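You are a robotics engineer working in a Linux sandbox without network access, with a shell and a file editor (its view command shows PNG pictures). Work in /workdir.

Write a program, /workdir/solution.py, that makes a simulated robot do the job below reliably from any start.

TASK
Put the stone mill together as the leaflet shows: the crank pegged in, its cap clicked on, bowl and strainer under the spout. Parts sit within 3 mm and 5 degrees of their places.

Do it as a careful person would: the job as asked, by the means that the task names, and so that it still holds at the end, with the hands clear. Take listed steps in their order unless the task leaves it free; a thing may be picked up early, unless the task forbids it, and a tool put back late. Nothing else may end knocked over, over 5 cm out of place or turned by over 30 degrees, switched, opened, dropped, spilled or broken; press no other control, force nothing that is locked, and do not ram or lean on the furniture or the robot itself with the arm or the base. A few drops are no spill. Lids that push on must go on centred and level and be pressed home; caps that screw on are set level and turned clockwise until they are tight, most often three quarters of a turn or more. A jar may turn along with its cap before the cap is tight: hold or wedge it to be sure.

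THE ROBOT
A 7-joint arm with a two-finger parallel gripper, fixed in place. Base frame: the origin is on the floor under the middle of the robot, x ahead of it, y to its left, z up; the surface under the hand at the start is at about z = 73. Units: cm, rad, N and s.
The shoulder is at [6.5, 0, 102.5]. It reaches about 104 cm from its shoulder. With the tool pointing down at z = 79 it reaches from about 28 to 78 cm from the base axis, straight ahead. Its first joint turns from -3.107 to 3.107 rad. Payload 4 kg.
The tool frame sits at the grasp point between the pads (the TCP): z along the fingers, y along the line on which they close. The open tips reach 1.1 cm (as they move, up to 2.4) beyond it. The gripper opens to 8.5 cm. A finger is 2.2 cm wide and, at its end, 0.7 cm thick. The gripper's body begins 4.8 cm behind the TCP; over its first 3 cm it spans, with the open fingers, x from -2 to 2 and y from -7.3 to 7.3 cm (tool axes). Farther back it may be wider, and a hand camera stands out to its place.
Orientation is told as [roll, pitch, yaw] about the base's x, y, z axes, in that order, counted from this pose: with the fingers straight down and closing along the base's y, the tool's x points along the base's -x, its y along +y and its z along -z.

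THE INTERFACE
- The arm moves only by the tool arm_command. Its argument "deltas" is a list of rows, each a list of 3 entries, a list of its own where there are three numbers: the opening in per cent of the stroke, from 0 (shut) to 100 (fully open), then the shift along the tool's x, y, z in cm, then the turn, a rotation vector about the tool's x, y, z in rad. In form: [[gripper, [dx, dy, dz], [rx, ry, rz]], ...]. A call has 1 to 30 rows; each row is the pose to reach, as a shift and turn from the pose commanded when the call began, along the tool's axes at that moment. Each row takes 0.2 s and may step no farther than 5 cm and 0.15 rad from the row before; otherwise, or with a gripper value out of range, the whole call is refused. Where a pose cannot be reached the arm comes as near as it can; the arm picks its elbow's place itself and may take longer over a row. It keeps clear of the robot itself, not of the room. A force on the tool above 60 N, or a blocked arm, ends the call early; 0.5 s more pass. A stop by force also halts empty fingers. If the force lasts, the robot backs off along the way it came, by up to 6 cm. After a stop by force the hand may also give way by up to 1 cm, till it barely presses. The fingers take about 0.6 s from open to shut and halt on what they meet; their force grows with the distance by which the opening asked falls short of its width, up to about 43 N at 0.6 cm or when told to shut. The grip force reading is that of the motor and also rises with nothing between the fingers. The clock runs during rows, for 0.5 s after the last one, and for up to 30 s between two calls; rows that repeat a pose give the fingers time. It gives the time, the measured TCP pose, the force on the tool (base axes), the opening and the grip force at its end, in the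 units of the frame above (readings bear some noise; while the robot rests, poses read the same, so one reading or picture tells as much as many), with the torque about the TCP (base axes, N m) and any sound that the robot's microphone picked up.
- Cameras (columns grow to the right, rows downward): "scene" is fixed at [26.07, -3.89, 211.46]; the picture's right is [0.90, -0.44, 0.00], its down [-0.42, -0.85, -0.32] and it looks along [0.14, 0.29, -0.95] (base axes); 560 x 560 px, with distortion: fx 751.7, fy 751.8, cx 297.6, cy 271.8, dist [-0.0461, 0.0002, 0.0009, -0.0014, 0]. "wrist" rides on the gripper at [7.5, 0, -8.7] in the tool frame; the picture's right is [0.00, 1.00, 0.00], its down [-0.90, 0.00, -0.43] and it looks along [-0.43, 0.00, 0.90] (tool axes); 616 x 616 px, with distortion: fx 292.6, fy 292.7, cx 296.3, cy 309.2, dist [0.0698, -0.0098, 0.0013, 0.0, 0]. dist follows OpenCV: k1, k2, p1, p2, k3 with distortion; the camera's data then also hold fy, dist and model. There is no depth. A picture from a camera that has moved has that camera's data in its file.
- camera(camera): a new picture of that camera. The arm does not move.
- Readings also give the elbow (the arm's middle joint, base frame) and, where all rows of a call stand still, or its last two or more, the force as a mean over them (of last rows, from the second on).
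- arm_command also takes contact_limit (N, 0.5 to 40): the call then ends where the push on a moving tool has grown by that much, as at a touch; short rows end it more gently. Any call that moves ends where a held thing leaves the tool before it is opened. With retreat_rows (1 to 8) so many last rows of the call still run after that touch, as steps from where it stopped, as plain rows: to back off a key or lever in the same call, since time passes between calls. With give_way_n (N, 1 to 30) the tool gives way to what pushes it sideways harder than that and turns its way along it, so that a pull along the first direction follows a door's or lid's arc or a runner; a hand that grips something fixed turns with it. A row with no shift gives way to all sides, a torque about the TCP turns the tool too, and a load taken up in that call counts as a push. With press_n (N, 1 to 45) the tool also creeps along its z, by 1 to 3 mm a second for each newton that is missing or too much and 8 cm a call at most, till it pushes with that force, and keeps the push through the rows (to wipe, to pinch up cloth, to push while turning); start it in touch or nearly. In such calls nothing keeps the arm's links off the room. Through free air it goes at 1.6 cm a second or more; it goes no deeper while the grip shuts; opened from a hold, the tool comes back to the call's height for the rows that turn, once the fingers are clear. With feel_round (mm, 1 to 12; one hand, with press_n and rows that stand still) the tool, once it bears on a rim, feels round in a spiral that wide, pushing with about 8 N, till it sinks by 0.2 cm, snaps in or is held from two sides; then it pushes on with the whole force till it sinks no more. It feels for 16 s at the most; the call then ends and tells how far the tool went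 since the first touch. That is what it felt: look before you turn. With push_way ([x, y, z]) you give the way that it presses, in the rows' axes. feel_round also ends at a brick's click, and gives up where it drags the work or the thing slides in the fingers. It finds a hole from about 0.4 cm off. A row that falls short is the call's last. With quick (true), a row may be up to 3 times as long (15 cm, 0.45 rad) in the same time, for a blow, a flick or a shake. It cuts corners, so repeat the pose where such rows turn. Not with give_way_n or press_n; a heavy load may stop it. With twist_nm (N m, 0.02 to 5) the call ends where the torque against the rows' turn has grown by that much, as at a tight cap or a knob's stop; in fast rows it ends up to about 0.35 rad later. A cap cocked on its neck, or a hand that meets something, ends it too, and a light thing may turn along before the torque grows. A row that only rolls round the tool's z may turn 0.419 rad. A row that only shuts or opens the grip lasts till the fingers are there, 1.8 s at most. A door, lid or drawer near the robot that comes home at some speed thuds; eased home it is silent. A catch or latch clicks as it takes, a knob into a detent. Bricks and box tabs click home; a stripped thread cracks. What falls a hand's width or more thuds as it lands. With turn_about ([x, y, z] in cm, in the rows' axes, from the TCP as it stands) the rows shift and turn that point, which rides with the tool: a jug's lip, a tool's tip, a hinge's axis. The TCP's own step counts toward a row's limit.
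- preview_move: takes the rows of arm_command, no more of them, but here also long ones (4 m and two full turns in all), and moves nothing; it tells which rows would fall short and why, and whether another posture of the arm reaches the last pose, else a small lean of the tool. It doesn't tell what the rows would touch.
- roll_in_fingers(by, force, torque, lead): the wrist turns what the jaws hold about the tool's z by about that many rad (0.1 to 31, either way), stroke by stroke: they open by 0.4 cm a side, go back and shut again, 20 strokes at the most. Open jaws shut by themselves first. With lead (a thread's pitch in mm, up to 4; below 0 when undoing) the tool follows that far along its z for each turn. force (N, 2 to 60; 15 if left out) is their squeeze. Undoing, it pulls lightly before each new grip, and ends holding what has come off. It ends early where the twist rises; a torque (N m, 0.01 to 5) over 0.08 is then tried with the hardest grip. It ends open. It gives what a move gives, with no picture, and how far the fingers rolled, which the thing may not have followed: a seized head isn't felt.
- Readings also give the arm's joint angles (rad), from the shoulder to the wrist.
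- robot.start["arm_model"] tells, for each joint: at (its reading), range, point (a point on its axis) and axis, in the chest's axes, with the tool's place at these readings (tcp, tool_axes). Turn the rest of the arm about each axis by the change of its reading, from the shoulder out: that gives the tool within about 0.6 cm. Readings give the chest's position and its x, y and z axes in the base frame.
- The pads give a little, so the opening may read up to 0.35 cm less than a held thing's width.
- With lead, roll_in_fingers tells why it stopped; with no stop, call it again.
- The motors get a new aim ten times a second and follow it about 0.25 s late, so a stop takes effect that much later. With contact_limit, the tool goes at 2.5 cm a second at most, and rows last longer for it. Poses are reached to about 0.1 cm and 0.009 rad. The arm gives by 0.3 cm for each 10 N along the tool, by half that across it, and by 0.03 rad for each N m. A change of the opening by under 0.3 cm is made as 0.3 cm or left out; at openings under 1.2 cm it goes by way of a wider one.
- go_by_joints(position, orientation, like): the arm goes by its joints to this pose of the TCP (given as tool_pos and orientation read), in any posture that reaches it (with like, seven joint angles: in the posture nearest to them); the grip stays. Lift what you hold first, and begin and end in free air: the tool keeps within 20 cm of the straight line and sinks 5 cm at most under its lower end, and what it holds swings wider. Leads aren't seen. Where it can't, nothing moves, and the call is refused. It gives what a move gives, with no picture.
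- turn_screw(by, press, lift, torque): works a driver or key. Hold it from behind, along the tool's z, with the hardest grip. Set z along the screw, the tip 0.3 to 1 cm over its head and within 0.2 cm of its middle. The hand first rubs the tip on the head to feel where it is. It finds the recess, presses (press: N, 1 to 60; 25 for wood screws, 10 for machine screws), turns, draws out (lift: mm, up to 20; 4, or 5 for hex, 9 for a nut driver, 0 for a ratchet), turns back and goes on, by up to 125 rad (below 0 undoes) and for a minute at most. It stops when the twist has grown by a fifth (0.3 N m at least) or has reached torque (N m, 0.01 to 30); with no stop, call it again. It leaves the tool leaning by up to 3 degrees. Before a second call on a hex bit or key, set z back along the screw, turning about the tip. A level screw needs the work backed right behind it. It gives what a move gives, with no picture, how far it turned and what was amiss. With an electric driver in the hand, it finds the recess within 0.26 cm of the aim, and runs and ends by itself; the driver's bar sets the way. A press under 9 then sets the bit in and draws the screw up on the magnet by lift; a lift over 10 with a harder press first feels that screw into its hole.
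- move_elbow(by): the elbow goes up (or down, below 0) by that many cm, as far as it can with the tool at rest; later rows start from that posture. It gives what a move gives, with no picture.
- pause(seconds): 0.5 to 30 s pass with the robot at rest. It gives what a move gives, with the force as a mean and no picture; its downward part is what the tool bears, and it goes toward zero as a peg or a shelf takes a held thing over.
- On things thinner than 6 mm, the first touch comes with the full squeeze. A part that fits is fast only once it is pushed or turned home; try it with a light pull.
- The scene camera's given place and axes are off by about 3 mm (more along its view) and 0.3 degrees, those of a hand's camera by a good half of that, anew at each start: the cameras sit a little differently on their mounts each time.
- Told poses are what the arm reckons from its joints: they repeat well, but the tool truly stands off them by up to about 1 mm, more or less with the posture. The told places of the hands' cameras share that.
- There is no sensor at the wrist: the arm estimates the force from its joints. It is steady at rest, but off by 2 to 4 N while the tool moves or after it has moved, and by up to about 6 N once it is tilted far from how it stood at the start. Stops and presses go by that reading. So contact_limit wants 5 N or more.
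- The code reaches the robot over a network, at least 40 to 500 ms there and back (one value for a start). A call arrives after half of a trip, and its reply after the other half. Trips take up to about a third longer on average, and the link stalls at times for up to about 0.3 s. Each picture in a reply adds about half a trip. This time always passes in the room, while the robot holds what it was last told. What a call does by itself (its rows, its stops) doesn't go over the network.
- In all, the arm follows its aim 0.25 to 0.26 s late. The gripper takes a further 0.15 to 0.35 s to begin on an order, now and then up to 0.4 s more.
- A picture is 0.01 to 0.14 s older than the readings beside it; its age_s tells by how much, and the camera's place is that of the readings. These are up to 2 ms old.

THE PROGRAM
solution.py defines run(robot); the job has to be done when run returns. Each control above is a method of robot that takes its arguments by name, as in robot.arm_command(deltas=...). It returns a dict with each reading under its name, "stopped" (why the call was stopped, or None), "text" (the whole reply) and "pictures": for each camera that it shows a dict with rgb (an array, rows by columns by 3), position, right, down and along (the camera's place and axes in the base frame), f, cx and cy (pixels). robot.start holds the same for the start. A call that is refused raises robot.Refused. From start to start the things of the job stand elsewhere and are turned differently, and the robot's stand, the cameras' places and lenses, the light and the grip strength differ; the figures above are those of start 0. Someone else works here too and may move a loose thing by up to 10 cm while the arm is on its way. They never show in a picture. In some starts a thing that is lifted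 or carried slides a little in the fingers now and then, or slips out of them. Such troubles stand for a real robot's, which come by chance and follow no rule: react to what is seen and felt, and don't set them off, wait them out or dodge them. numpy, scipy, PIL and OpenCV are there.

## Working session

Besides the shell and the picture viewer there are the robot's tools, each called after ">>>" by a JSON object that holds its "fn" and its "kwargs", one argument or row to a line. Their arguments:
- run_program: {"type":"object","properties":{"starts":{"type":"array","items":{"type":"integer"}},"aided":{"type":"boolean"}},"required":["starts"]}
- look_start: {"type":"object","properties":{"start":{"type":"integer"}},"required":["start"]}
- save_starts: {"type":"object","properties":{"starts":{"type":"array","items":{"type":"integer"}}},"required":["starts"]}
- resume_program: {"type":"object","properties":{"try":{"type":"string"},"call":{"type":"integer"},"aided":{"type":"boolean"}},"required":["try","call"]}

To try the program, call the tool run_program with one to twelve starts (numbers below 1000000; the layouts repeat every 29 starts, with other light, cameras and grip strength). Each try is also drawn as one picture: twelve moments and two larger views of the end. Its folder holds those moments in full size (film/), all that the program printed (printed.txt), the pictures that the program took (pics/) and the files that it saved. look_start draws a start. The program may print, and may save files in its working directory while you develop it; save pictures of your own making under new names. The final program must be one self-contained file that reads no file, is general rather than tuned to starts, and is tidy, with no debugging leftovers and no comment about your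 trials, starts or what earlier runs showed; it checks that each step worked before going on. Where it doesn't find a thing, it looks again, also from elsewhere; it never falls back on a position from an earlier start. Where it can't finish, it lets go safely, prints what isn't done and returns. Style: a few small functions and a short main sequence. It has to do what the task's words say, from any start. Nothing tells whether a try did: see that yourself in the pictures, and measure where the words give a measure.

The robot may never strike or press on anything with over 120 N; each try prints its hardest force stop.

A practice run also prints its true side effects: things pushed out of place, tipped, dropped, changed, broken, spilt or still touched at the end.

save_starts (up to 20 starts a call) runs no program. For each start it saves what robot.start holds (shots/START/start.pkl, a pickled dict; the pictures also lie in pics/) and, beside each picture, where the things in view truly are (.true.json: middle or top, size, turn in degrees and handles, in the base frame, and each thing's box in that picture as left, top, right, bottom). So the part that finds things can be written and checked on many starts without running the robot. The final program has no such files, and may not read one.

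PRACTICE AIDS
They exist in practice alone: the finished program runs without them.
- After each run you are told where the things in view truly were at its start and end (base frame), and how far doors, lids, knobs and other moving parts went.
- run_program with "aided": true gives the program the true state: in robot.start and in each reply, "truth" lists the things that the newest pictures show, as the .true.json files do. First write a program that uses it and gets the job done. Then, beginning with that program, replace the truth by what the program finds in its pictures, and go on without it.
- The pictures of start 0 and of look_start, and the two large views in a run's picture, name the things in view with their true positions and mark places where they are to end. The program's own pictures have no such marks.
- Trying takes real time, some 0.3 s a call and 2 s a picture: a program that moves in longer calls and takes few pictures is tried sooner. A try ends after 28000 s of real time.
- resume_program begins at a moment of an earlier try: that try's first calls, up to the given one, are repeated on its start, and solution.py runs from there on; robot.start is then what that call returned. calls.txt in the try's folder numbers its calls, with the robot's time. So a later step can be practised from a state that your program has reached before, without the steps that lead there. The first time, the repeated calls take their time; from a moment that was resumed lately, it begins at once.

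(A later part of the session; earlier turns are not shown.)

```bash
cd /workdir && cat src/a_geometry.py src/b_things.py
```

```text
"""Puts the stone mill together in the order of its leaflet. Units: cm, rad, N."""
from collections import namedtuple
from functools import cached_property, lru_cache

import cv2
import numpy as np
from scipy import ndimage
from scipy.spatial import KDTree
from scipy.spatial.transform import Rotation

X, Y, UP = np.eye(3)
TABLE = 73.0


# ---------------------------------------------------------------- geometry

def unit(v):
    return v / (np.linalg.norm(v, axis=-1, keepdims=True) + 1e-12)


def spin(vector):
    return Rotation.from_rotvec(vector).as_matrix()


def turn_of(matrix):
    return Rotation.from_matrix(matrix).as_rotvec()


def heading(angle):
    return np.array([np.cos(angle), np.sin(angle), 0.0])


def wrap(angle):
    return (angle + np.pi) % (2 * np.pi) - np.pi


def around(count):
    return np.arange(count) * 2 * np.pi / count


class Pose:
    """A frame. pose(points) maps points out of it, a * b chains, pose + v shifts."""

    def __init__(self, p=(0, 0, 0), R=np.eye(3)):
        self.p, self.R = np.array(p, float), np.array(R, float)

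    def __call__(self, points):
        return np.asarray(points, float) @ self.R.T + self.p

    def __mul__(self, other):
        return Pose(self(other.p), self.R @ other.R)

    def __add__(self, shift):
        return Pose(self.p + shift, self.R)

    def inv(self):
        return Pose(-self.R.T @ self.p, self.R.T)

    def nudged(self, step):
        return Pose(self.p + step[:3], spin(step[3:]) @ self.R)

    def turned(self, vector, about):
        return Pose(about + spin(vector) @ (self.p - about), spin(vector) @ self.R)

    @property
    def yaw(self):
        return np.arctan2(self.R[1, 0], self.R[0, 0])

    @property
    def tilt(self):
        return np.arccos(np.clip(self.R[2, 2], -1, 1))


def upright(p, yaw=0.0):
    return Pose(p, spin(UP * yaw))


def hand(p, yaw, lean=0.0):
    """Tool pose, fingers down, with the camera side toward yaw and the tips leaning to it."""
    return Pose(p, spin(UP * yaw) @ np.diag([1.0, -1, -1]) @ spin(Y * lean))


FACETS = np.array([heading(a) * np.cos(e) + UP * np.sin(e) for a in around(16)
                   for e in np.radians([-55, -27, 0, 27, 55])] + [UP, -UP])


class Solid:
    """A convex piece: its corner points, and planes that enclose them."""

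    def __init__(self, points, colour=None):
        self.points, self.colour = np.array(points, float), colour
        self.bounds = (self.points @ FACETS.T).max(0)
        self.middle = (self.points.max(0) + self.points.min(0)) / 2
        self.radius = np.linalg.norm(self.points - self.middle, axis=1).max()

    def stretch(self, start, rays, margin=0.0):
        """Where each line start + t * ray enters and leaves the solid, swollen by the margin."""
        slope = rays @ FACETS.T + 1e-9
        meet = (self.bounds + margin - start @ FACETS.T) / slope
        return np.where(slope < 0, meet, -np.inf).max(-1), np.where(slope > 0, meet, np.inf).min(-1)

    def hides(self, eye, points, margin):
        """Which points lie behind the solid as seen from the eye."""
        rays = points - eye
        hidden = np.linalg.norm(np.cross(unit(rays), self.middle - eye), axis=1) < self.radius + margin
        if hidden.any():
            enter, leave = self.stretch(eye, rays[hidden], margin)
            hidden[hidden] = enter.clip(0) < leave.clip(None, 1)
        return hidden

    def filling(self, spacing):
        """A lattice of points that fills the solid."""
        axes = [np.linspace(a, b, int((b - a) / spacing) + 2) for a, b in zip(self.points.min(0), self.points.max(0))]
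        points = np.stack(np.meshgrid(*axes), -1).reshape(-1, 3)
        return points[(points @ FACETS.T - self.bounds).max(1) < 0.01]


def ring(radius, z, x=0.0, y=0.0, count=64):
    a = around(count)
    return np.c_[x + radius * np.cos(a), y + radius * np.sin(a), np.full(count, z)]


def lathe(colour, *profile):
    return Solid(np.vstack([ring(r, z) for r, z in profile]), colour)


def slab(colour, x0, x1, half, z0, z1, corner=0.15, bevel=0.1):
    levels = ((z0, bevel), (z0 + bevel, 0), (z1 - bevel, 0), (z1, bevel))
    return Solid(np.vstack([ring(corner - cut, z, x, y, 12) for z, cut in levels
                            for x in (x0 + corner, x1 - corner)
                            for y in (corner - half, half - corner)]), colour)


# ---------------------------------------------------------------- the things

Shape = namedtuple("Shape", "solids marks", defaults=[()])

# Each thing stands on z = 0 of its frame. Marks are the rims of holes and steps.
SHAPES = {
    "bed": Shape([slab("wood", -9.5, 20.5, 8.8, 0, 2, 1, 0.15),
                  lathe("grey", (8.08, 7.8), (8.38, 8.1), (8.38, 11.1), (8.08, 11.4)),
                  lathe("grey", (4.98, 11), (4.98, 11.8)),
                  slab("grey", 7, 11.6, 1.73, 9, 11.4, 0.3, 0.2)],
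                 [ring(4.98, 11.8), ring(1.05, 11.8), ring(2.5, 2, 14.7)]),
    "leaflet": Shape([slab("grey", -14, 14, 21, 0, 0.3)]),
    "block": Shape([slab("wood", -9, 9, 2.5, 0, 2.4, 0.4)],
                   [ring(1.2, 2.4, 6.4), ring(0.45, 2.4, -2.8)]),
    "bush": Shape([lathe("bronze", (0.9, 0), (1, 0.1), (1, 2.1), (0.9, 2.2))],
                  [ring(0.6, 0), ring(0.6, 2.2)]),
    "pin": Shape([lathe("steel", (0.4, 0), (0.5, 0.1), (0.5, 4.3), (0.4, 4.4))]),
    "stone": Shape([lathe("grey", (4.85, 0), (5, 0.15), (5, 5.2), (4.8, 5.4))],
                   [ring(1.2, 5.4, 2.7), ring(0.44, 5.4, -3.55)]),
    "crank": Shape([slab("pale", -4.4, 1.77, 1.3, 0, 1.9, 0.25, 0.12),
                    slab("pale", 1.4, 4.4, 0.96, 0, 1.9)],
                   [ring(0.72, 1.9, -3), ring(0.5, 1.9, 3.17)]),
    "peg": Shape([lathe("red", (0.3, 0), (0.38, 0.08), (0.38, 3.08)),
                  lathe("red", (0.79, 3.08), (0.79, 4.1), (0.62, 4.28))]),
    "spindle": Shape([lathe("pale", (0.5, 0), (0.6, 0.1), (0.6, 1.8)),
                      lathe("pale", (1, 1.8), (1, 2.25)),
                      lathe("pale", (0.6, 2.25), (0.6, 8), (0.5, 8.1))]),
    "grip": Shape([lathe("red", (1.12, 0), (1.3, 0.18), (1.3, 4.82), (1.12, 5))],
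                  [ring(0.79, 0), ring(0.79, 5)]),
    "cap": Shape([lathe("pale", (1.09, 0), (1.09, 1.28), (0.88, 1.5))], [ring(0.65, 0)]),
    "hopper": Shape([lathe("pale", (1.08, 0), (1.08, 1.2)),
                     lathe("pale", (1.48, 1.2), (2.69, 3.6), (2.69, 4.6))], [ring(2.4, 4.6)]),
    "bowl": Shape([lathe("blue", (2.3, 0), (4, 2.2), (4.38, 4.2))]),
    "strainer": Shape([lathe("grey", (1.8, 0), (3.5, 2), (3.5, 2.1)),
                       lathe("grey", (4.56, 2.05), (4.56, 2.19)),
                       slab("pale", 4.35, 7.55, 0.8, 2.07, 2.95)], [ring(3.6, 2.19)]),
}
SHAPES["other leaflet"] = SHAPES["leaflet"]
ROUND = ("bush", "pin", "peg", "spindle", "grip", "cap", "hopper", "bowl")

# The ways a thing can rest on a flat top, as turns in degrees about its x and y.
RESTS = {"leaflet": [(0, -59)], "other leaflet": [(0, -59)], "crank": [(0, 0), (90, 0)],
         "bush": [(0, 0), (0, 90)], "pin": [(0, 0), (0, 90)], "grip": [(0, 0), (0, 90)],
         "peg": [(0, 0), (0, 82), (0, 180)], "spindle": [(0, 0), (0, 94)],
         "cap": [(0, 0), (0, 90), (0, 180)], "hopper": [(0, 0), (0, 25), (0, 66), (0, 180)],
         "bowl": [(0, 0), (0, 180)], "strainer": [(0, 0), (0, 20), (0, 173)]}


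def corners(name):
    return np.vstack([solid.points for solid in SHAPES[name].solids])


def middle(name):
    return (corners(name).max(0) + corners(name).min(0)) / 2


@lru_cache(None)
def resting_poses(name, yaws):
    """The thing in each way and direction that it can rest, with its middle over the origin."""
    poses = []
    for rest in RESTS.get(name, [(0, 0)]):
        pose = Pose(R=spin(np.radians([*rest, 0])))
        pose += -np.r_[pose(middle(name))[:2], pose(corners(name))[:, 2].min()]
        count = 1 if name in ROUND and rest[1] % 180 == 0 else yaws
        poses.append([upright([0, 0, 0], yaw) * pose for yaw in around(count)])
    return poses


def tip_reach(width):
    """How far the finger tips stand beyond the TCP at this opening."""
    return 2.4 - 1.3 * (width / 8.5) ** 2


@lru_cache(None)
def gripper(width):
    """Solids in the tool frame: the two pads, the linkage, the body and the camera."""
    tip = tip_reach(width)
    face = np.vstack([ring(0.49, 0, x, tip - 0.49, 16)[:, :2] for x in (-0.61, 0.61)]
                     + [[[-1.1, tip - 3.75], [1.1, tip - 3.75]]])
    pads = [Solid([[x, side * (width / 2 + y), z] for x, z in face for y in (0, 0.66)])
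            for side in (-1, 1)]
    knuckle = [(0.5, 1.9), (0.85, 1.9), (3.1, 4.9), (3.1, 5.6), (0.5, 5.6)]
    links = [Solid([[x, side * (width / 2 + y), tip - back] for x in (-1.35, 1.35)
                    for y, back in knuckle]) for side in (-1, 1)]
    links += [Solid([[x, side * y, z] for x in (-2, 2) for y, z in
                     ((width / 2 + 0.3, tip - 4), (width / 2 + 3.1, tip - 5), (6.3, -7), (0.6, -7))])
              for side in (-1, 1)]
    return pads + links + [slab(None, -2, 2, 4, -8, -4.8),
                           lathe(None, (4.4, -36), (4.4, -8.5)),
                           slab(None, 4, 10.2, 2, -14, -8.3), slab(None, 4, 8.2, 4.8, -18, -14.5)]
```

```bash
cd /workdir && cat src/c_vision.py src/d_arm.py
```

```text
# ---------------------------------------------------------------- measuring in pictures

NOMINAL_MOUNT = Pose([7.54, 0, -8.82], [[0, -0.903, -0.4297], [1, 0, 0], [0, -0.4297, 0.903]])


# Each material's stretch, and its width, in the plane of log(R/G) and log(B/G) counted from the table's green.
COLOURS = {"table": ((0, -0.04), (0, 0.04), 0.045), "grey": ((0.15, 0.27), (0.22, 0.18), 0.04),
           "blue": ((0.03, 0.42), (-0.25, 0.65), 0.09), "pale": ((0.28, -0.03), (0.45, -0.27), 0.045),
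           "wood": ((0.44, 0.03), (0.62, -0.28), 0.04), "bronze": ((0.42, -0.42), (0.5, -1.1), 0.1),
           "red": ((0.62, 0.16), (0.95, -0.05), 0.1)}


class View:
    """A picture with its camera. A wrist picture also knows the tool that took it."""

    def __init__(self, picture, mount=None, width=None):
        self.rgb = picture["rgb"].astype(np.float32)
        axes = np.array([picture["right"], picture["down"], picture["along"]]).T
        self.eye = Pose(picture["position"], spin(turn_of(axes)))
        self.focal = np.array([picture["f"], picture["fy"]])
        self.centre = np.array([picture["cx"], picture["cy"]])
        self.dist = np.array(picture["dist"], float)
        self.blinds = []
        if mount is not None:
            self.tool = self.eye * NOMINAL_MOUNT.inv()
            self.eye = self.tool * mount
            self.blinds = [(solid, self.tool) for solid in gripper(round(width, 1))[:7]]

    @cached_property
    def chances(self):
        """For each material, a picture of the chance that a pixel shows it."""
        light = np.log(cv2.GaussianBlur(self.rgb, (0, 0), 0.7) + 6)
        tint = light[..., ::2] - light[..., 1:2]
        green = (tint[..., 0] < -0.02) & (tint[..., 1] < -0.12) & (light[..., 1] > 3.5)
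        tint -= np.median(tint[green], 0) if green.mean() > 0.01 else (-0.13, -0.28)
        likely = {}
        for name, (start, end, width) in COLOURS.items():
            off, along = tint - np.float32(start), np.float32(end) - np.float32(start)
            off -= (off @ along / (along @ along)).clip(0, 1)[..., None] * along
            likely[name] = (1 + (off ** 2).sum(2) / (6 * width ** 2)) ** -4
        total = sum(likely.values()) + 0.01
        chances = {name: value / total for name, value in likely.items()}
        chances["steel"] = chances["grey"]
        return chances

    def flat(self, points):
        local = (points - self.eye.p) @ self.eye.R
        return local[..., :2] / np.maximum(local[..., 2:], 0.1)

    def project(self, points):
        x, y = np.moveaxis(self.flat(points), -1, 0)
        k1, k2, p1, p2 = self.dist[:4]
        r = np.minimum(x * x + y * y, 4)
        gain = 1 + k1 * r + k2 * r * r
        return np.stack([x * gain + 2 * p1 * x * y + p2 * (r + 2 * x * x),
                         y * gain + p1 * (r + 2 * y * y) + 2 * p2 * x * y], -1) * self.focal + self.centre

    def sees(self, points, others=()):
        """Which points are in the picture, and behind neither the gripper nor the others."""
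        pixels = self.project(points)
        seen = ((pixels > 4) & (pixels < len(self.rgb) - 5)).all(1)
        for solid, pose in self.blinds + list(others):
            back = pose.inv()
            seen &= ~solid.hides(back(self.eye.p), back(points), 0.02)
        return seen


def sample(image, pixels):
    pixels = pixels.astype(np.float32)
    return cv2.remap(image, pixels[..., 0], pixels[..., 1], cv2.INTER_CUBIC, borderMode=cv2.BORDER_REPLICATE)


def lookup(image, pixels):
    """The image at these pixels, and whether they lie in it."""
    index = np.rint(pixels).astype(int)
    kept = index.clip(0, len(image) - 1)
    return image[kept[..., 1], kept[..., 0]], (kept == index).all(-1)


def contour(view, points, pose):
    """Evenly spaced points of a convex piece's outline, with their outward normals in the picture."""
    flat = view.flat(pose(points)) * view.focal
    order = cv2.convexHull(flat.astype(np.float32), returnPoints=False)[:, 0]
    order = np.r_[order, order[0]]
    run = np.r_[0, np.cumsum(np.linalg.norm(np.diff(flat[order], axis=0), axis=1))] + 1e-9
    at = np.linspace(0, run[-1], int(np.clip(run[-1] / 1.5, 16, 300)), endpoint=False)
    before, here, after = (np.column_stack([np.interp((at + d) % run[-1], run, c) for c in points[order].T])
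                           for d in (-1, 0, 1))
    along = unit(view.project(pose(after)) - view.project(pose(before)))
    return here, np.c_[along[:, 1], -along[:, 0]]


def outline(view, shape, pose, others=()):
    """The points of a thing's edges that the view shows, and their normals."""
    found, eye = [], pose.inv()(view.eye.p)
    for piece in list(shape.solids) + list(shape.marks):
        solid = isinstance(piece, Solid)
        points, normals = contour(view, piece.points if solid else piece, pose)
        nearer = points + 0.15 * unit(eye - points)
        keep = view.sees(pose(nearer), others)
        for own in shape.solids:
            if own is not piece:
                keep &= ~own.hides(eye, nearer, 0.0)
                if solid and own.colour == piece.colour:
                    keep &= ~own.hides(eye, points + 3 * unit(points - eye), 0.03)
        found.append((points[keep], normals[keep]))
    return [np.vstack(column) for column in zip(*found)]


def nearest_edges(view, pixels, normals, reach):
    """Offset along each normal to the likeliest edge, and that edge's strength."""
    steps = np.arange(-reach - 1.5, reach + 1.6, 0.5)
    strips = sample(view.rgb, pixels[:, None] + steps[:, None] * normals[:, None])
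    strips = ndimage.gaussian_filter1d(strips, 1.5, axis=0)
    slope = 2 * ndimage.gaussian_filter1d(strips, 1.2, axis=1, order=1)
    grey = slope.mean(2, keepdims=True)
    edge = np.sqrt(grey[..., 0] ** 2 + 4 * ((slope - grey) ** 2).sum(2))
    peaks = edge * (edge == ndimage.maximum_filter1d(edge, 3, axis=1))
    peaks[:, :2] = peaks[:, -2:] = 0
    best = (np.sqrt(peaks) * np.exp(-0.5 * (steps / reach) ** 2)).argmax(1).clip(1, len(steps) - 2)
    rows = np.arange(len(best))
    a, b, c = (edge[rows, best + d] for d in (-1, 0, 1))
    return steps[best] + 0.25 * np.clip((a - c) / (a - 2 * b + c - 1e-6), -1, 1), peaks[rows, best]


def fit(views, shape, pose, slack, others=(), reaches=(8, 5, 3, 2, 2)):
    """Lays a thing's outline onto the pictures' edges.

    The rows of slack are the shifts and turns that the pose is likely to be off by.
    Returns the pose and the share of the outline that has an edge under it.
    """
    slack = np.diag(slack) if np.ndim(slack) == 1 else np.array(slack)
    amounts = np.zeros(len(slack))
    for reach in reaches:
        now, rows = pose.nudged(amounts @ slack), []
        for view in views:
            points, normals = outline(view, shape, now, others)
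            if len(points) >= 8:
                pixels = view.project(now(points))
                moves = [((view.project(now.nudged(s * 1e-3)(points)) - pixels) * normals).sum(1) * 1e3
                         for s in slack]
                rows.append(np.column_stack(moves + list(nearest_edges(view, pixels, normals, reach))))
        if not rows:
            return pose, 0.0
        rows = np.vstack(rows)
        moves, offsets, trust = rows[:, :-2], rows[:, -2], np.minimum(rows[:, -1] / 6, 1) ** 2
        step = np.zeros(len(slack))
        for scale in reach / np.arange(1, 5):
            weighted = moves.T * trust / (1 + ((offsets - moves @ step) / scale) ** 2) ** 2 / 4
            step = np.linalg.solve(weighted @ moves + np.eye(len(slack)), weighted @ offsets - amounts)
        amounts += step
    return pose.nudged(amounts @ slack), float(np.mean((trust > 0.3) & (abs(offsets - moves @ step) < 1)))


def calibrate(pictures, width):
    """The wrist camera's true place on the tool, from where it shows the open finger pads."""
    views = [View(picture) for picture in pictures]
    for view in views:
        view.eye = NOMINAL_MOUNT
    backs = [(Solid([[x, side * (width / 2 + y), z] for x in (-wide, wide) for y in (near, 2) for z in span]), Pose())
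             for side in (-1, 1) for wide, near, span in ((1.2, 0.6, (0.1, -3)), (1.3, -0.1, (-2.4, -4)))]
    pose, _ = fit(views, Shape(gripper(width)[:2]), Pose(), [0.3, 0.3, 0.4, 0.003, 0.003, 0.003], backs)
    return pose.inv() * NOMINAL_MOUNT


# ---------------------------------------------------------------- the arm

SHOULDER = np.array([6.0, 0.0, 102.5])
UPPER_ARM, FOREARM, HAND = 42.08, 31.43, 31.0
LONGEST_SPAN = 72.9
TOOL_AT_ZERO = np.diag([-1.0, 1, -1])
OPEN = 8.5


class Trouble(Exception):
    """A step did not go as it should."""


def span_to(tool):
    return np.linalg.norm(tool(-HAND * UP) - SHOULDER)


def posture(tool):
    """Joint angles that reach this pose with the elbow up, or None."""
    wrist, span = tool(-HAND * UP) - SHOULDER, span_to(tool)
    if not 26 < span < LONGEST_SPAN:
        return None
    base = np.arctan2(wrist[1], wrist[0])
    elbow = np.arccos((span ** 2 - UPPER_ARM ** 2 - FOREARM ** 2) / (2 * UPPER_ARM * FOREARM))
    lift = np.arccos(wrist[2] / span) - np.arctan2(FOREARM * np.sin(elbow), UPPER_ARM + FOREARM * np.cos(elbow))
    R = (spin(UP * base) @ spin(Y * (lift + elbow))).T @ tool.R
    roll, bend, twist = np.arctan2(R[1, 2], R[0, 2]), np.arccos(R[2, 2]), np.arctan2(R[2, 1], R[2, 0])
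    if bend > 1.95 or abs(roll) > 2.0 or abs(twist) > 2.85:
        return None
    return [base, lift, 0.0, elbow, -roll, bend, twist]


def within_reach(tool):
    """The same TCP, with the wrist leaned toward the shoulder as far as that needs."""
    across = unit(np.cross(tool.p - SHOULDER, UP))
    for _ in range(200):
        if span_to(tool) < LONGEST_SPAN:
            break
        tool = tool.turned(across * 0.004, tool.p)
    return tool


def to_polar(tool):
    """Radius, azimuth, height, lean (two numbers) and twist of the tool about the arm's base."""
    x, y, _ = tool.p - SHOULDER
    azimuth = np.arctan2(y, x)
    R = spin(-UP * azimuth) @ tool.R
    lean = unit(np.cross(-UP, R[:, 2])) * np.arccos(np.clip(-R[2, 2], -1, 1))
    return np.array([np.hypot(x, y), azimuth, tool.p[2], lean[0], lean[1], Pose(R=spin(-lean) @ R).yaw])


def from_polar(radius, azimuth, z, lean_x, lean_y, twist):
    R = spin(UP * azimuth) @ spin([lean_x, lean_y, 0]) @ hand([0, 0, 0], twist).R
    return Pose(SHOULDER * X + radius * heading(azimuth) + UP * z, R)


class Arm:
    """Moves the tool to poses in the base frame. aim is the pose last commanded."""

    def __init__(self, robot):
        self.robot, self.opening, self.mount = robot, OPEN, NOMINAL_MOUNT
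        self.note(robot.start)
        self.aim = self.pose

    def note(self, reply):
        self.pose = Pose(reply["tool_pos"], Rotation.from_euler("xyz", reply["orientation"]).as_matrix() @ TOOL_AT_ZERO)
        self.width, self.force, self.reply = reply["grip_width"], np.array(reply["ft_force"]), reply

    def follow(self, poses, **options):
        """Runs through the poses and tells whether the arm got to the last one."""
        for first in range(0, len(poses), 30):
            part = poses[first:first + 30]
            rows = [[float(self.opening / OPEN * 100), step.p.tolist(), turn_of(step.R).tolist()]
                    for step in (self.aim.inv() * pose for pose in part)]
            self.note(self.robot.arm_command(deltas=rows, **options))
            ended = self.reply["stopped"] or "out of reach" in self.reply["text"]
            self.aim = self.pose if ended or "press_n" in options else part[-1]
            if ended:
                return False
        return True

    def line(self, goal, stride=2.0, **options):
        step = np.r_[goal.p - self.aim.p, turn_of(goal.R @ self.aim.R.T)]
        count = int(max(np.linalg.norm(step[:3]) / stride, np.linalg.norm(step[3:]) / 0.08)) + 1
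        return self.follow([self.aim.nudged(step * k / count) for k in range(1, count + 1)] + [goal], **options)

    def travel(self, goal, height):
        """Up to the height, round the base, and down to the goal."""
        start, end = to_polar(self.aim), to_polar(goal)
        over = [np.r_[c[:2], max(c[2], height), c[3:]] for c in (start, end)]
        poses = []
        for a, b in zip([start] + over, over + [end]):
            change = abs(b - a)
            count = int(max(np.linalg.norm(change[:3] * [1, max(a[0], b[0]), 1]) / 3.5,
                            (change[1] + change[3:].sum()) / 0.12)) + 1
            poses += [within_reach(from_polar(*(a + (b - a) * k / count))) for k in range(1, count + 1)]
        if not self.follow(poses + poses[-1:]):
            raise Trouble("the arm was stopped on its way: %s" % self.reply["stopped"])

    def swing(self, goal):
        """Goes to a pose in free air by the joints, which also brings the elbow back up."""
        angles = Rotation.from_matrix(goal.R @ TOOL_AT_ZERO).as_euler("xyz")
        self.note(self.robot.go_by_joints(position=goal.p.tolist(), orientation=angles.tolist(),
                                          like=[float(a) for a in posture(goal)]))
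        self.aim = self.pose if self.reply["stopped"] else goal

    def grip(self, opening):
        self.opening = min(opening, OPEN)
        self.follow([self.aim] * 2)
        return self.width

    def picture(self, camera="wrist"):
        return self.robot.camera(camera=camera)["pictures"][camera]

    def look(self):
        return View(self.picture(), self.mount, self.width)

    def aim_for(self, goal, view):
        """What to command so that the tool, which sags under a load, gets to a pose seen in this view."""
        return goal * view.tool.inv() * self.aim
```

```bash
cd /workdir && cat src/e_bench.py src/f_plan.py src/g_steps.py
```

```text
# ---------------------------------------------------------------- what stands where

CELL, CORNER, CELLS = 0.25, np.array([-50.0, -80.0]), 720
MARGINS = (0.25, 0.75, 2.0)
LEDGE = 6.5


class Relief:
    """A height map of things, and copies in which they are widened by each of the MARGINS."""

    def __init__(self, solids):
        self.heights = np.full((CELLS, CELLS), TABLE, np.float32)
        for solid, pose in solids:
            cells = ((pose(solid.points)[:, :2] - CORNER) / CELL).astype(int).clip(0, CELLS - 1)
            (i0, j0), (i1, j1) = cells.min(0), cells.max(0) + 1
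            feet = np.dstack([*((np.mgrid[i0:i1, j0:j1] + 0.5) * CELL + CORNER[:, None, None]),
                              np.zeros((i1 - i0, j1 - j0))])
            enter, leave = solid.stretch(pose.inv()(feet), pose.R[2])
            patch = self.heights[i0:i1, j0:j1]
            np.maximum(patch, np.where(enter < leave, leave, TABLE), out=patch)
        self.widened = [cv2.dilate(self.heights, cv2.getStructuringElement(
            cv2.MORPH_ELLIPSE, (int(2 * margin / CELL) + 1,) * 2)) for margin in MARGINS]

    def at(self, points, margin=None):
        heights = self.heights if margin is None else self.widened[MARGINS.index(margin)]
        cells = ((points[..., :2] - CORNER) / CELL).astype(int).clip(0, CELLS - 1)
        return heights[cells[..., 0], cells[..., 1]]

    def sunk(self, points, margin):
        """How deep the deepest of these points is in the widened things."""
        return (self.at(points, margin) - points[..., 2]).max(-1)


class Bench:
    """The table and the poses of the things, as last seen."""

    def __init__(self):
        self.poses, self.mounted = {}, []
        self.table, self.half_length = Pose(), np.inf

    def solids(self, without=None):
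        return [(solid, pose) for name, pose in self.poses.items() if name != without
                for solid in SHAPES[name].solids]

    def inboard(self, points):
        """How far points are from the table's ends, where walls and ledges may be."""
        return self.half_length - abs(self.table.inv()(points)[..., 1])

    def place_of(self, part):
        place = self.poses[part.parent] * part.place
        return upright(place.p, self.poses["bed"].yaw) if part.name == "strainer" else place

    def move(self, name, pose):
        """Notes a thing's new pose; what is mounted on it goes along."""
        change, moved = pose * self.poses[name].inv(), [name]
        for part in PARTS:
            if part.parent in moved and part.name in self.mounted:
                moved.append(part.name)
        for other in moved:
            self.poses[other] = change * self.poses[other]


def table_grid(spacing, centre=SHOULDER, radius=105):
    steps = np.arange(-radius, radius, spacing)
    offsets = np.stack(np.meshgrid(steps, steps), -1).reshape(-1, 2)
    offsets = offsets[np.linalg.norm(offsets, axis=1) < radius]
    return np.c_[centre[:2] + offsets, np.full(len(offsets), TABLE)]


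def find_table(views):
    """A frame in the middle of the table's front edge, x pointing across it, and half the length seen."""
    grid, green = table_grid(0.7), False
    for view in views:
        chance, shown = lookup(cv2.erode(view.chances["table"], np.ones((5, 5))), view.project(grid))
        green = green | (shown & (chance > 0.7))
    points = grid[green]
    points = points[KDTree(points).query_ball_point(points, 3, return_length=True) > 20]
    yaw = max(around(720), key=lambda a: ((points - SHOULDER) @ heading(a)).min())
    local = upright([0, 0, 0], -yaw)(points)
    low, high = local.min(0), local.max(0)
    return upright([0, 0, 0], yaw) * Pose([low[0], (low[1] + high[1]) / 2, TABLE]), (high[1] - low[1]) / 2


# ---------------------------------------------------------------- finding things

FOUND, CERTAIN = 0.25, 0.6


@lru_cache(None)
def insides(solid):
    """A few points spread through a solid, clear of its surface."""
    points = solid.filling(solid.radius / 5)
    points = points[np.random.default_rng(0).permutation(len(points))[:24]]
    return solid.middle + 0.75 * (points - solid.middle)


def outsides(shape, solid, pose):
    """Points just beside a solid in this pose, where its colour should not show."""
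    points, ways = pose(solid.points), np.array([heading(a) for a in around(12)]) @ spin(UP * pose.yaw).T
    reach = points @ ways.T
    rim = np.array([points[r > r.max() - 0.1].mean(0) for r in reach.T]) + ways * (0.5 + 0.06 * solid.radius)
    rim, back = np.vstack([rim, (rim + np.roll(rim, 1, 0)) / 2]), pose.inv()
    for own in shape.solids:
        if own is not solid and own.colour == solid.colour:
            rim = rim[~own.hides(back(UP * 500), back(rim - UP * 20), 0.3)]
    return rim


def unclaimed(view, colour, others):
    """Where the view shows this material outside of the things already known."""
    chance = view.chances[colour].copy()
    for solid, pose in others:
        if solid.colour == colour:
            pixels = view.project(pose(solid.points)).astype(np.int32)
            cv2.fillConvexPoly(chance, cv2.convexHull(pixels), 0)
    return chance


def share(view, chance, points):
    """The mean chance over each row of points; nothing if too few of them are in the picture."""
    values, shown = lookup(chance, view.project(points))
    return (values * shown).sum(-1) / np.maximum(shown.sum(-1), 0.6 * shown.shape[-1] + 1e-9)


def guesses(views, name, rests, spots, others):
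    """Poses in which a thing's colours agree best with the pictures, each with the views that show it best."""
    shape = SHAPES[name]
    maps = [{s.colour: unclaimed(view, s.colour, others) for s in shape.solids} for view in views]

    def scores(pose, spots, contrast):
        total = np.zeros((len(views), len(spots)))
        for solid in shape.solids:
            inner = spots[:, None] + pose(insides(solid)[:24 if contrast else 4])
            outer = spots[:, None] + outsides(shape, solid, pose)[:24 if contrast else 0]
            for row, view, chance in zip(total, views, maps):
                row += share(view, chance[solid.colour], inner) - share(view, chance[solid.colour], outer)
        return total / len(shape.solids)

    def agreed(total):
        return np.sort(total, 0)[-2:].mean(0)

    found = []
    for pose in rests:
        likely = spots[np.argsort(-agreed(scores(pose, spots, False)))[:500]]
        total = scores(pose, likely, True)
        found += [(agreed(total[:, k]), pose + likely[k], [views[v] for v in np.argsort(-total[:, k])[:3]])
                  for k in np.argsort(-agreed(total))[:60]]
    kept = []
    for score, pose, best_views in sorted(found, key=lambda f: -f[0]):
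        if score > 0.1 and len(kept) < 4 and all(apart(name, pose, other) > 1.5 for other, _ in kept):
            kept.append((pose, best_views))
    return kept


def apart(name, a, b):
    """How far two poses of a thing differ at its ends."""
    ends = corners(name) * (UP if name in ROUND else 1)
    return np.linalg.norm(a(ends) - b(ends), axis=1).max()


def colour_match(views, name, pose, others):
    """The share of a thing's visible inside that has its colour."""
    shape, values = SHAPES[name], []
    for view in views:
        for solid in shape.solids:
            points = pose(insides(solid))
            hiding = others + [(own, pose) for own in shape.solids if own.colour != solid.colour]
            seen = view.sees(points, hiding) & (points[:, 2] > TABLE - 0.5)
            values += list(lookup(view.chances[solid.colour], view.project(points[seen]))[0])
    return np.mean(values) if values else 0.0


def loose_slack(name, pose, shift, lift, tilt, yaw):
    """Slack for a thing that rests somewhere: it may be off, tilted or turned about its middle."""
    arm = pose.p - pose(middle(name))
    return ([np.r_[move, 0, 0, 0] for move in (shift * X, shift * Y, lift * UP)]
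            + [np.r_[np.cross(turn, arm), turn] for turn in (tilt * X, tilt * Y, yaw * UP)])


def judge(views, name, pose, others, slack, reaches=(8, 5, 3, 2, 2)):
    """Fits a thing near this pose. Returns the pose and how well edges and colour agree, from 0 to 1."""
    pose, support = fit(views, SHAPES[name], pose, slack, others, reaches)
    colour = 1.0 if name == "pin" else min(1.0, 0.1 + 1.5 * colour_match(views, name, pose, others))
    return pose, support * colour


def detect(bench, views, name, near=SHOULDER, radius=105):
    """The pose of a thing in these views, or None."""
    others, size = bench.solids(without=name), np.ptp(corners(name), axis=0)
    spots = table_grid(np.clip(np.sort(size)[1] / 6, 0.3, 2), near, radius)
    spots = spots[(bench.inboard(spots) > 0) & (bench.table.inv()(spots)[:, 0] > 0)]
    spots[:, 2] = Relief(others).at(spots)
    spots = spots[spots[:, 2] < TABLE + (19 if size.max() < 9 else 0.1)]
    best = (FOUND, None)
    for rests in resting_poses(name, 36 if size.max() > 12.5 else 16):
        for pose, shown in guesses(views, name, rests, spots, others):
            slack = loose_slack(name, pose, 0.3 + size.max() / 30, 0.15, 0.1 / size.max(), 0.15)
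            pose, score = judge(shown, name, pose, others, slack, (6, 4, 2, 2))
            best = max(best, (score, pose), key=lambda b: b[0])
            if score > CERTAIN:
                break
    return best


# ---------------------------------------------------------------- choosing a grasp

Part = namedtuple("Part", "name parent place depth width tips way", defaults=[-UP])

# In the leaflet's order. place: in the parent's frame. depth: how far the part goes in, along way.
# width: between the fingers. tips: how high over the part's foot the finger tips end.
PARTS = [
    Part("bush", "bed", Pose([0, 0, 10.4]), 1.4, 2.0, 1.5),
    Part("pin", "bush", Pose(), 2.2, 1.0, 2.6),
    Part("stone", "bed", Pose([0, 0, 11.8]), 3.0, 7.2, 3.2),
    Part("crank", "stone", Pose([-6.72, 0, 2.18]), 2.7, 2.6, 0.35, X),
    Part("peg", "stone", Pose([-3.55, 0, 2.32]), 3.1, 1.58, 3.25),
    Part("spindle", "crank", Pose([-3, 0, 0.1]), 1.8, 1.2, 4.4),
    Part("grip", "spindle", Pose([0, 0, 2.25]), 5.85, 2.6, 2.4),
    Part("cap", "spindle", Pose([0, 0, 7.3]), 0.8, 2.18, 0.35),
    Part("hopper", "stone", Pose([2.7, 0, 4.2]), 1.2, 5.38, 2.9),
    Part("bowl", "bed", Pose([14.7, 0, 1.7]), 0.5, 0.4, 2.4),
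    Part("strainer", "bowl", Pose([0, 0, 2.15]), 2.1, 1.6, 1.7),
]
KEYED = ("stone", "crank", "strainer")
LEANS = np.radians([0, 10, -10, 20, -20, 30, -30])
BOWL_SLOPE = 0.16


def grasps(part):
    """Ways to hold a part, as tool poses in its frame, each with a cost."""
    def pinch(x, yaw, lean, y=0.0):
        tool = hand([x, y, part.tips + 0.5 + 0.61 * abs(np.sin(lean))], yaw, lean)
        return tool * Pose(UP * (0.5 - tip_reach(part.width)))

    if part.name == "stone":
        return [(pinch(-1.37, side * np.pi / 2, lean), abs(lean) * 30)
                for side in (-1, 1) for lean in (0, 0.035, -0.035)]
    if part.name == "bowl":
        return [(pinch(0, 0, lean, side * 4.0).turned(-side * BOWL_SLOPE * X, np.array([0, side * 4.0, 3.2])), abs(lean) * 3)
                for side in (-1, 1) for lean in LEANS]
    if part.name in KEYED:
        x = {"crank": -2.2, "strainer": 6.0}[part.name]
        return [(pinch(x, yaw, lean), abs(lean) * 3) for yaw in (0, np.pi) for lean in LEANS]
    return [(pinch(0, 0, lean), abs(lean) * 3) for lean in LEANS]


def opening_for(part):
    return OPEN if part.name == "stone" else min(OPEN, max(part.width + 1.6, 2.4))


def crowding(tool, width, obstacles):
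    """A cost for how near the gripper comes to things; large where it would touch."""
    cost = 0.0
    for index, piece in enumerate(gripper(round(width, 1))):
        margin = 1.0 if index < 4 else 2.5
        middle = tool(piece.middle)
        for solid, pose in obstacles:
            if np.linalg.norm(pose(solid.middle) - middle) < piece.radius + solid.radius + margin:
                room = gap(piece, tool, solid, pose)
                cost += max(0, 1 - room / margin) ** 2 + (20 - 20 * room) * (room < 0)
    return cost


def best_turn(part, pose, grasp, width, obstacles, rise):
    """The cheapest turn of a round part about its own axis for this grasp: cost and the part's pose."""
    best = (np.inf, None)
    for yaw in [0] if part.name in KEYED else around(24):
        turned = pose * upright([0, 0, 0], yaw)
        tool = turned * grasp
        joints = posture(tool)
        if joints and posture(tool + UP * rise):
            cost = 0.1 * joints[6] ** 2 + 0.3 * max(0, span_to(tool + UP * rise) - 70)
            if cost < best[0]:
                best = min(best, (cost + crowding(tool, width, obstacles), turned), key=lambda c: c[0])
    return best


def plan(bench, part):
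    """The part's pose, turned to suit, and the grasp that serves both where it lies and where it goes."""
    obstacles, best = bench.solids(without=part.name), (np.inf, None, None)
    rise = part.depth + 1 if part.way[2] else 0
    for grasp, cost in grasps(part):
        if cost < best[0]:
            taking, pose = best_turn(part, bench.poses[part.name], grasp, opening_for(part), obstacles,
                                     0.5 if part.name == "stone" else 2.5)
            putting, _ = best_turn(part, bench.place_of(part), grasp, part.width + 1, obstacles, rise)
            best = min(best, (cost + taking + putting, pose, grasp), key=lambda c: c[0])
    return best


# ---------------------------------------------------------------- steps

def overhead(azimuth, radius, z):
    """The tool pose that has the wrist camera look straight down from this place."""
    tool = hand([0, 0, 0], azimuth, np.radians(25))
    return tool + (SHOULDER * X + radius * heading(azimuth) + UP * z - tool(NOMINAL_MOUNT.p))


def in_hand(bench, part, view, held):
    """The held part's pose in the tool frame, measured in this view."""
    pose, pads = view.tool * held, view.tool(UP * (tip_reach(part.width) - 1))
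    x, y, z = view.tool.R.T
    slack = [np.r_[shift, 0, 0, 0] for shift in (0.15 * x, 0.05 * y, 0.15 * z)]
    slack += [np.r_[np.cross(turn, pose.p - pads), turn] for turn in (0.01 * x, 0.04 * y, 0.01 * z)]
    pose, support = fit([view], SHAPES[part.name], pose, slack, bench.solids(without=part.name))
    return view.tool.inv() * pose, support


def take(arm, bench, part):
    cost, pose, grasp = plan(bench, part)
    if pose is None:
        raise Trouble("out of reach")
    bench.poses[part.name] = pose
    top = max(pose(solid.points)[:, 2].max() for solid in SHAPES[part.name].solids)
    hover = pose * grasp
    hover = within_reach(hover + UP * (top + 4.5 - hover.p[2]))
    arm.opening = OPEN
    arm.travel(hover, bench.top() + 6)
    view = arm.look()
    pose, support = bench.refine(part.name, [view], [0.4, 0.4, 0.1, 0, 0, 0.05 * (part.name in KEYED) + 1e-9])
    log('hover', part, view, pose, support, bench, cost=cost, lean=np.degrees(np.pi - (pose * grasp).tilt))
    if support < 0.35:
        raise Trouble("not where it was")
    bench.poses[part.name] = pose
    goal = arm.aim_for(pose * grasp, view)
    arm.opening = opening_for(part)
    shift = pose.R @ X * -0.52 * (part.name == "stone")
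    arm.line(within_reach(goal + shift + UP * (top + 2.8 - goal.p[2])))
    if not arm.line(goal + shift, 0.4, contact_limit=10):
        raise Trouble("the fingers met something")
    arm.line(goal)
    width = arm.grip(0)
    say(arm, 'gripped')
    if abs(width - part.width) > 0.5:
        raise Trouble("the fingers did not close on it")
    arm.line(within_reach(goal + UP * 2.5), 0.6)
    say(arm, 'lifted')
    if arm.reply["stopped"]:
        raise Trouble("it slipped")
    return grasp.inv()


def measure_mill(bench, part, view):
    chain = [part.parent]
    while chain[0] != "bed":
        chain.insert(0, next(p.parent for p in PARTS if p.name == chain[0]))
    for name in chain:
        slack = {"bed": [0.3, 0.3, 0.3, 0.002, 0.002, 0.01], "stone": [0.05, 0.05, 0.1, 0.002, 0.002, 0.05],
                 "crank": [0.1, 0.1, 0.05, 0.005, 0.01, 0.02], "spindle": [0.05, 0.05, 0.03, 0.015, 0.015, 0]
                 }.get(name, [0.05, 0.05, 0.05, 0, 0, 0])
        pose, support = bench.refine(name, [view], slack)
        log('  mill ' + name, name, view, pose, support, bench)
        change, moved = pose * bench.poses[name].inv(), [name]
        for other in PARTS:
            if other.parent in moved and other.name in bench.mounted:
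                moved.append(other.name)
        for other in moved:
            bench.poses[other] = change * bench.poses[other]


def put(arm, bench, part, held):
    rise = part.depth + 1 if part.way[2] else 0
    _, place = best_turn(part, bench.place_of(part), held.inv(), part.width + 1, bench.solids(without=part.name), rise)
    turn = Pose(R=(bench.place_of(part).inv() * place).R)
    bed = bench.poses["bed"]
    way = bed.R @ part.way
    out = bed.R @ X * 2.5 * (part.parent == "bowl" or part.name == "bowl")
    hang = -min((arm.aim * held)(solid.points)[:, 2].min() for solid in SHAPES[part.name].solids) + arm.aim.p[2]
    stand_off = 0.4 if part.name == "strainer" else 1.0
    arm.travel(place * held.inv() + (out - way * (part.depth + stand_off)), bench.top(part.name) + hang + 3)
    for _ in range(3):
        view = arm.look()
        held, support = in_hand(bench, part, view, held)
        bench.poses[part.name] = view.tool * held
        log('held', part, view, view.tool * held, support, bench, held=held)
        measure_mill(bench, part, view)
        place = bench.place_of(part) * turn
        way = bench.poses[part.parent].R @ part.way
        goal = arm.aim_for(place * held.inv(), view)
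        before = arm.aim
        arm.line(goal + (out - way * (part.depth + stand_off)))
        print('   correction', arm.aim.p - before.p)
        if np.linalg.norm(arm.aim.p - before.p) < 0.2:
            break
    arm.line(goal + -way * (part.depth + 0.3))
    done = arm.line(goal + way * 0.3, 0.15, contact_limit=8)
    say(arm, 'inserted %s left %.2f' % (done, (place.p - (arm.pose * held).p) @ way))
    view = arm.look()
    log('in', part, view, view.tool * held, 0, bench)
    if part.name == "cap":
        arm.follow([arm.aim] * 15, press_n=25, push_way=(arm.aim.R.T @ way).tolist())
        say(arm, 'pressed left %.2f' % ((place.p - (arm.pose * held).p) @ way))
    arm.grip(part.width + 1.3)
    if part.name == "stone":
        arm.line(arm.aim + place.R @ X * -0.52)
    bench.poses[part.name] = place
    bench.mounted.append(part.name)
    arm.line(within_reach(arm.aim + UP * 5))
    arm.grip(OPEN)
    view = arm.look()
    pose, support = bench.refine(part.name, [view], [0.2, 0.2, 0.3, 0.01, 0.01, 0.02])
    log('seated', part, view, pose, support, bench, off=pose.p - place.p)
```

```bash
cd /workdir && cat dev/aided.py dev/draw.py dev/env.py dev/data.py dev/t8.py dev/truth.py dev/cam.py dev/pr.sh dev/build.sh; ls shots/0 shots/0/pics; cat shots/0/pics/*scene.true.json | head -c 3000
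```

```text
import pickle
SHORT={'mill bed':'bed','bronze bush':'bush','pivot pin':'pin','upper millstone':'stone','crank arm':'crank','locking peg':'peg','crank spindle':'spindle','crank grip':'grip','bean hopper':'hopper','soy milk bowl':'bowl','strainer':'strainer','spindle cap':'cap','peg block':'block'}
TRUE={}; IMS=[]; RAW={}
def true_pose(t):
    n=SHORT[t['name']]; yaw=np.radians(t['yaw'])
    return upright(np.array([*t['centre'][:2],t['foot_top_z'][0]])-{'bed':5.5,'strainer':1.5}.get(n,0)*heading(yaw),yaw)
def picture(self,camera='wrist'):
    r=self.robot.camera(camera=camera)
    for t in r.get('truth') or []:
        if t['name'] in SHORT: TRUE[SHORT[t['name']]]=true_pose(t); RAW[SHORT[t['name']]]=t
    return r['pictures'][camera]
Arm.picture=picture
def log(tag,part,view,pose,support,bench,**kw):
    n=getattr(part,'name',part)
    print(tag,n,pose,'sup %.2f'%support,'true',TRUE.get(n),'tilt',RAW.get(n,{}).get('tilt'),'err',pose.p-TRUE[n].p if n in TRUE else '',kw or '')
    if not tag.startswith('  mill bed'): IMS.append(show(view,SHAPES[n],pose,300,bench.solids(without=n),'%s %s %.2f'%(tag.strip(),n,support)))
def say(s,tag): print('  ',tag,'t',s.reply['time_s'],'lag',s.pose.p-s.aim.p,'F',s.force,'T',s.reply['ft_torque'],'w',s.width,'gf',s.reply['gripper_force'],[l for l in s.reply['text'].split('\n') if l.split(':')[0] not in ('time_s','tool_pos','orientation','ft_force','ft_torque','grip_width','gripper_force','joint angles','elbow','chest position','chest axes',"joints allow a turn about the tool's z of",'truth')])
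def run(robot):
    arm=Arm(robot); bench=Bench()
    b=next(t for t in robot.start['truth'] if t['name']=='mill bed'); az=np.arctan2(b['centre'][1],b['centre'][0]-6)
    arm.swing(overhead(az+.6,36,118)); pics=[arm.picture()]
    for a in (0,-.6): arm.travel(overhead(az+a,36,118),0); pics.append(arm.picture())
    arm.picture('scene')
    arm.mount=calibrate(pics,arm.width); bench.poses.update(TRUE)
    try:
        for part in PARTS:
            print('==',part.name)
            for k in range(2):
                try:
                    held=take(arm,bench,part); put(arm,bench,part,held); break
                except Trouble as e:
                    print('TROUBLE',e); say(arm,'state'); arm.grip(OPEN); arm.line(within_reach(arm.aim+UP*6)); arm.picture(); arm.picture('scene'); bench.poses[part.name]=TRUE[part.name]; print(RAW[part.name])
            else:
                if part.name in ('stone','crank','spindle'): break
                if part.name=='bush': bench.poses['bush']=bench.place_of(part)
            cv2.imwrite('dbg_%s.png'%part.name,tile(IMS,6)); IMS.clear()
    finally:
        print(' '*3000)
        if IMS: cv2.imwrite('dbg_last.png',tile(IMS,6))
def show(view,shape,pose,size=420,others=(),label=''):
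    a,n=outline(view,shape,pose,others); uv=view.project(pose(a))
    allp=view.project(pose(np.vstack([s.points for s in shape.solids]))).clip(0,len(view.rgb))
    c=(allp.max(0)+allp.min(0))/2; z=min(7,size/((allp.max(0)-allp.min(0)).max()+36))
    M=np.array([[z,0,size/2-c[0]*z],[0,z,size/2-c[1]*z]]); im=cv2.warpAffine(np.clip(view.rgb[:,:,::-1]*1.2,0,255).astype('u1'),M,(size,size),flags=cv2.INTER_CUBIC)
    for q in uv*z+M[:,2]: cv2.circle(im,tuple(np.round(q*8).astype(int)),6,(255,0,255),-1,cv2.LINE_AA,3)
    cv2.putText(im,label,(4,16),0,.5,(0,255,255),1,cv2.LINE_AA)
    return im
def tile(ims,n=4):
    ims=list(ims)+[ims[0]*0]*(-len(ims)%n); return np.vstack([np.hstack(ims[i:i+n]) for i in range(0,len(ims),n)])
Pose.__repr__=lambda s:'(%.2f %.2f %.2f yaw %.1f tilt %.1f)'%(*s.p,np.degrees(s.yaw),np.degrees(s.tilt))
np.set_printoptions(precision=2,suppress=True,linewidth=170)
import glob,sys,pickle,os,time,json
sys.path.insert(0,'/workdir/dev')
exec(compile(''.join(open(f).read() for f in sorted(glob.glob('/workdir/src/*.py')))+open('/workdir/dev/draw.py').read(),'/workdir/dev/_all.py','exec'))
open('/workdir/dev/_all.py','w').write(''.join(open(f).read() for f in sorted(glob.glob('/workdir/src/*.py')))+open('/workdir/dev/draw.py').read())
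from truth import truth
from env import *
from cam import start
from truth import SHORT
def tp(t,n):
    yaw=np.radians(t['yaw']); return upright(np.array([*t['centre'][:2],t['foot_top_z'][0]])-{'bed':5.5,'strainer':1.5}.get(n,0)*heading(yaw),yaw)
def survey_data(s):
    L=pickle.load(open(f'/workdir/runs/008_start{s}/log.pkl','rb')); w=L[0][1]; m=calibrate([l[0] for l in L[:5]],w)
    T={n:tp(t,n) for n,t in truth(s).items() if n in SHAPES}
    for l in L[:5]:
        for t in l[6] or []:
            n=SHORT.get(t['name'])
            if n in SHAPES and n!='leaflet': T[n]=tp(t,n)
    return [View(l[0],m,w) for l in L],T
from data import *
ims=[]
for s in map(int,sys.argv[1:]):
    V,T=survey_data(s); V=V[:5]+[View(start(s)['pictures']['scene'])]; b=Bench(); t0=time.time()
    b.table,b.half_length=find_table(V[:3]); print(s,'table',b.table,'%.1f'%b.half_length,'base inboard',b.inboard(SHOULDER).round(1),'%.1fs'%(time.time()-t0))
    for n in ['bed','leaflet','other leaflet','block','stone','bowl','strainer','hopper','crank','grip','bush','cap','peg','spindle','pin']:
        t0=time.time(); sc,p=detect(b,V,n)
        if p is not None: b.poses[n]=p; ims.append(show(V[1],SHAPES[n],p,200,b.solids(n),n))
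        print('  %-9s %.2f %.1fs'%(n,sc,time.time()-t0),p,(p.p-T[n].p,round(np.degrees(wrap(p.yaw-T[n].yaw)))*(n not in ROUND)) if n in T and p else '')
cv2.imwrite('pics/a.png',tile(ims,8))
import json
SHORT={'mill bed':'bed','bronze bush':'bush','pivot pin':'pin','upper millstone':'stone','crank arm':'crank','locking peg':'peg','crank spindle':'spindle','crank grip':'grip','bean hopper':'hopper','soy milk bowl':'bowl','strainer':'strainer','spindle cap':'cap','peg block':'block','mill leaflet':'leaflet'}
def truth(s):
    T={}
    for c in ['scene','wrist']:
        for t in json.load(open(f'/workdir/shots/{s%29}/pics/000_{c}.true.json'))['things']:
            if t['name'] in SHORT: T[SHORT[t['name']]]=t
    return T
import numpy as np, cv2, pickle
def K(p): return np.array([[p['f'],0,p['cx']],[0,p['fy'],p['cy']],[0,0,1]])
def axes(p): return np.array([p['right'],p['down'],p['along']])
def proj(p,P):
    P=np.asarray(P,float); c=(P-p['position'])@axes(p).T
    x=c[...,0]/c[...,2]; y=c[...,1]/c[...,2]; k1,k2,p1,p2,k3=p['dist']; r=x*x+y*y; s=1+k1*r+k2*r*r
    return np.stack([p['f']*(x*s+2*p1*x*y+p2*(r+2*x*x))+p['cx'],p['fy']*(y*s+p1*(r+2*y*y)+2*p2*x*y)+p['cy']],-1)
def ray(p,uv):
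    n=cv2.undistortPoints(np.array(uv,float).reshape(-1,1,2),K(p),np.array(p['dist'])).reshape(-1,2)
    return np.c_[n,np.ones(len(n))]@axes(p)
def onz(p,uv,z):
    d=ray(p,uv); return p['position']+d*((z-p['position'][2])/d[:,2:])
def start(s): return pickle.load(open(f'/workdir/shots/{s%29}/start.pkl','rb'))
def rect(p,z,o,ex,ey,w,h,res):
    X,Y=np.meshgrid(np.arange(w)*res,np.arange(h)*res)
    P=np.array([o[0],o[1],z])+X[...,None]*np.array(ex)+Y[...,None]*np.array(ey)
    uv=proj(p,P).astype('f4'); return cv2.remap(p['rgb'],uv[...,0],uv[...,1],cv2.INTER_CUBIC)
#!/bin/bash
sed -E 's/np.float64//g; s/ +$//; s/([0-9]\.[0-9]{2})[0-9]+/\1/g; s/true \([^)]*\)//; s/T \[[^]]*\]//; s/gf [0-9.]+//; s/.mean force[^]]*\].//' $1/printed.txt | grep -E "${2:-.}" | cut -c1-${3:-170}
#!/bin/bash
cd /workdir; cat src/*.py dev/draw.py dev/${1:-aided}.py > solution.py; python3 -m py_compile solution.py
shots/0:
pics
start.pkl

shots/0/pics:
000_scene.json
000_scene.png
000_scene.true.json
000_wrist.json
000_wrist.png
000_wrist.true.json
{"time_s": 0.0, "things": [{"name": "mill bed", "centre": [49.1, 40.1, 78.9], "size": [30.0, 17.6, 11.8], "yaw": -49.0, "tilt": 0, "foot_top_z": [73.0, 84.8], "box": [215, 181, 390, 323]}, {"name": "bronze bush", "centre": [42.6, 16.1, 74.1], "size": [2.0, 2.0, 2.2], "yaw": 60.0, "tilt": 0, "foot_top_z": [73.0, 75.2], "box": [323, 371, 334, 384]}, {"name": "pivot pin", "centre": [19.8, 47.4, 75.6], "size": [1.0, 1.0, 4.4], "yaw": -42.0, "tilt": 0, "foot_top_z": [73.4, 77.8], "box": [142, 274, 150, 284]}, {"name": "upper millstone", "centre": [38.4, 63.6, 75.7], "size": [10.0, 10.0, 5.4], "yaw": 175.0, "tilt": 0, "foot_top_z": [73.0, 78.4], "box": [176, 143, 230, 200]}, {"name": "crank arm", "centre": [23.5, 26.7, 74.0], "size": [8.8, 2.6, 1.9], "yaw":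 156.0, "tilt": 0, "foot_top_z": [73.0, 74.9], "box": [186, 362, 235, 380]}, {"name": "locking peg", "centre": [17.9, 34.3, 75.1], "size": [1.6, 1.6, 4.3], "yaw": 3.0, "tilt": 0, "foot_top_z": [73.0, 77.3], "box": [159, 339, 169, 350]}, {"name": "crank spindle", "centre": [26.1, 41.9, 77.7], "size": [2.0, 2.0, 8.1], "yaw": -42.0, "tilt": 0, "foot_top_z": [73.6, 81.7], "box": [181, 280, 195, 297]}, {"name": "crank grip", "centre": [38.7, 19.6, 75.5], "size": [2.6, 2.6, 5.0], "yaw": -168.0, "tilt": 0, "foot_top_z": [73.0, 78.0], "box": [293, 359, 308, 378]}, {"name": "bean hopper", "centre": [10.4, 43.1, 75.3], "size": [5.4, 5.4, 4.6], "yaw": -134.0, "tilt": 0, "foot_top_z": [73.0, 77.6], "box": [93, 305, 123, 334]}, {"name": "soy milk bowl", "centre": [69.2, 14.7, 75.1], "size": [8.8, 8.8, 4.2], "yaw": -1.0, "tilt": 0, "foot_top_z": [73.0, 77.2], "box": [437, 297, 484, 342]}, {"name": "strainer", "centre": [51.9, 10.4, 74.4], "size": [12.2, 9.2, 2.9], "yaw": -148.0, "tilt": 0, "foot_top_z": [73.0, 75.9], "box": [366, 350, 417, 412]}, {"name": "spindle cap", "centre": [47.2, 23.2, 73.7], "size": [2.2, 2.2, 1.5], "yaw": 10.0, "tilt": 0, "foot_top_z": [73.0, 74.5], "box": [327, 327, 339, 340]}, {"name": "red cake box right lid wing", "centre": [3.9, 54.3, 73.1], "handles": [[3.7, 52.5, 73.1]], "moves": "turns", "axis": [-0.71, 0.71, 0.0], "pivot": [5.0, 55.9, 73.1], "now": 0.0, "shut_open": [90.0, 0.0], "box": [30, 268, 95, 307]}, {"name": "red cake box lid flap", "centre": [16.9, 54.2, 73.1], "handles": [[17.9, 53.3, 73.1]], "moves": "turns", "axis": [-0.71, -0.71, 0.0], "pivot": [15.5, 55.6, 73.1], "now": 0.0, "shut_open": [90.0, 0.0], "box": [100, 227, 144, 290]}, {"name": "red cake box lid", "centre": [10.1, 61.0, 73.1], "moves": "turns", "axis": [-0.71, -0.71, 0.0], "pivot":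 [4.7, 66.4, 73.1], "now": 0.0, "shut_open": [90.0, 0.0], "box": [28, 202, 129, 292]}, {"name": "red cake box right back ear", "centre": [-4.2, 61.0, 73.1], "handles": [[-2.4, 59.8, 73.1]], "moves": "turns", "axis": [-0.71, -0.71, 0.0], "pivot": [-6.2, 62.9, 73.1], "now": 0.0, "shut_open": [90.0, 0.0], "box": [18, 268, 28, 286]}]}
```

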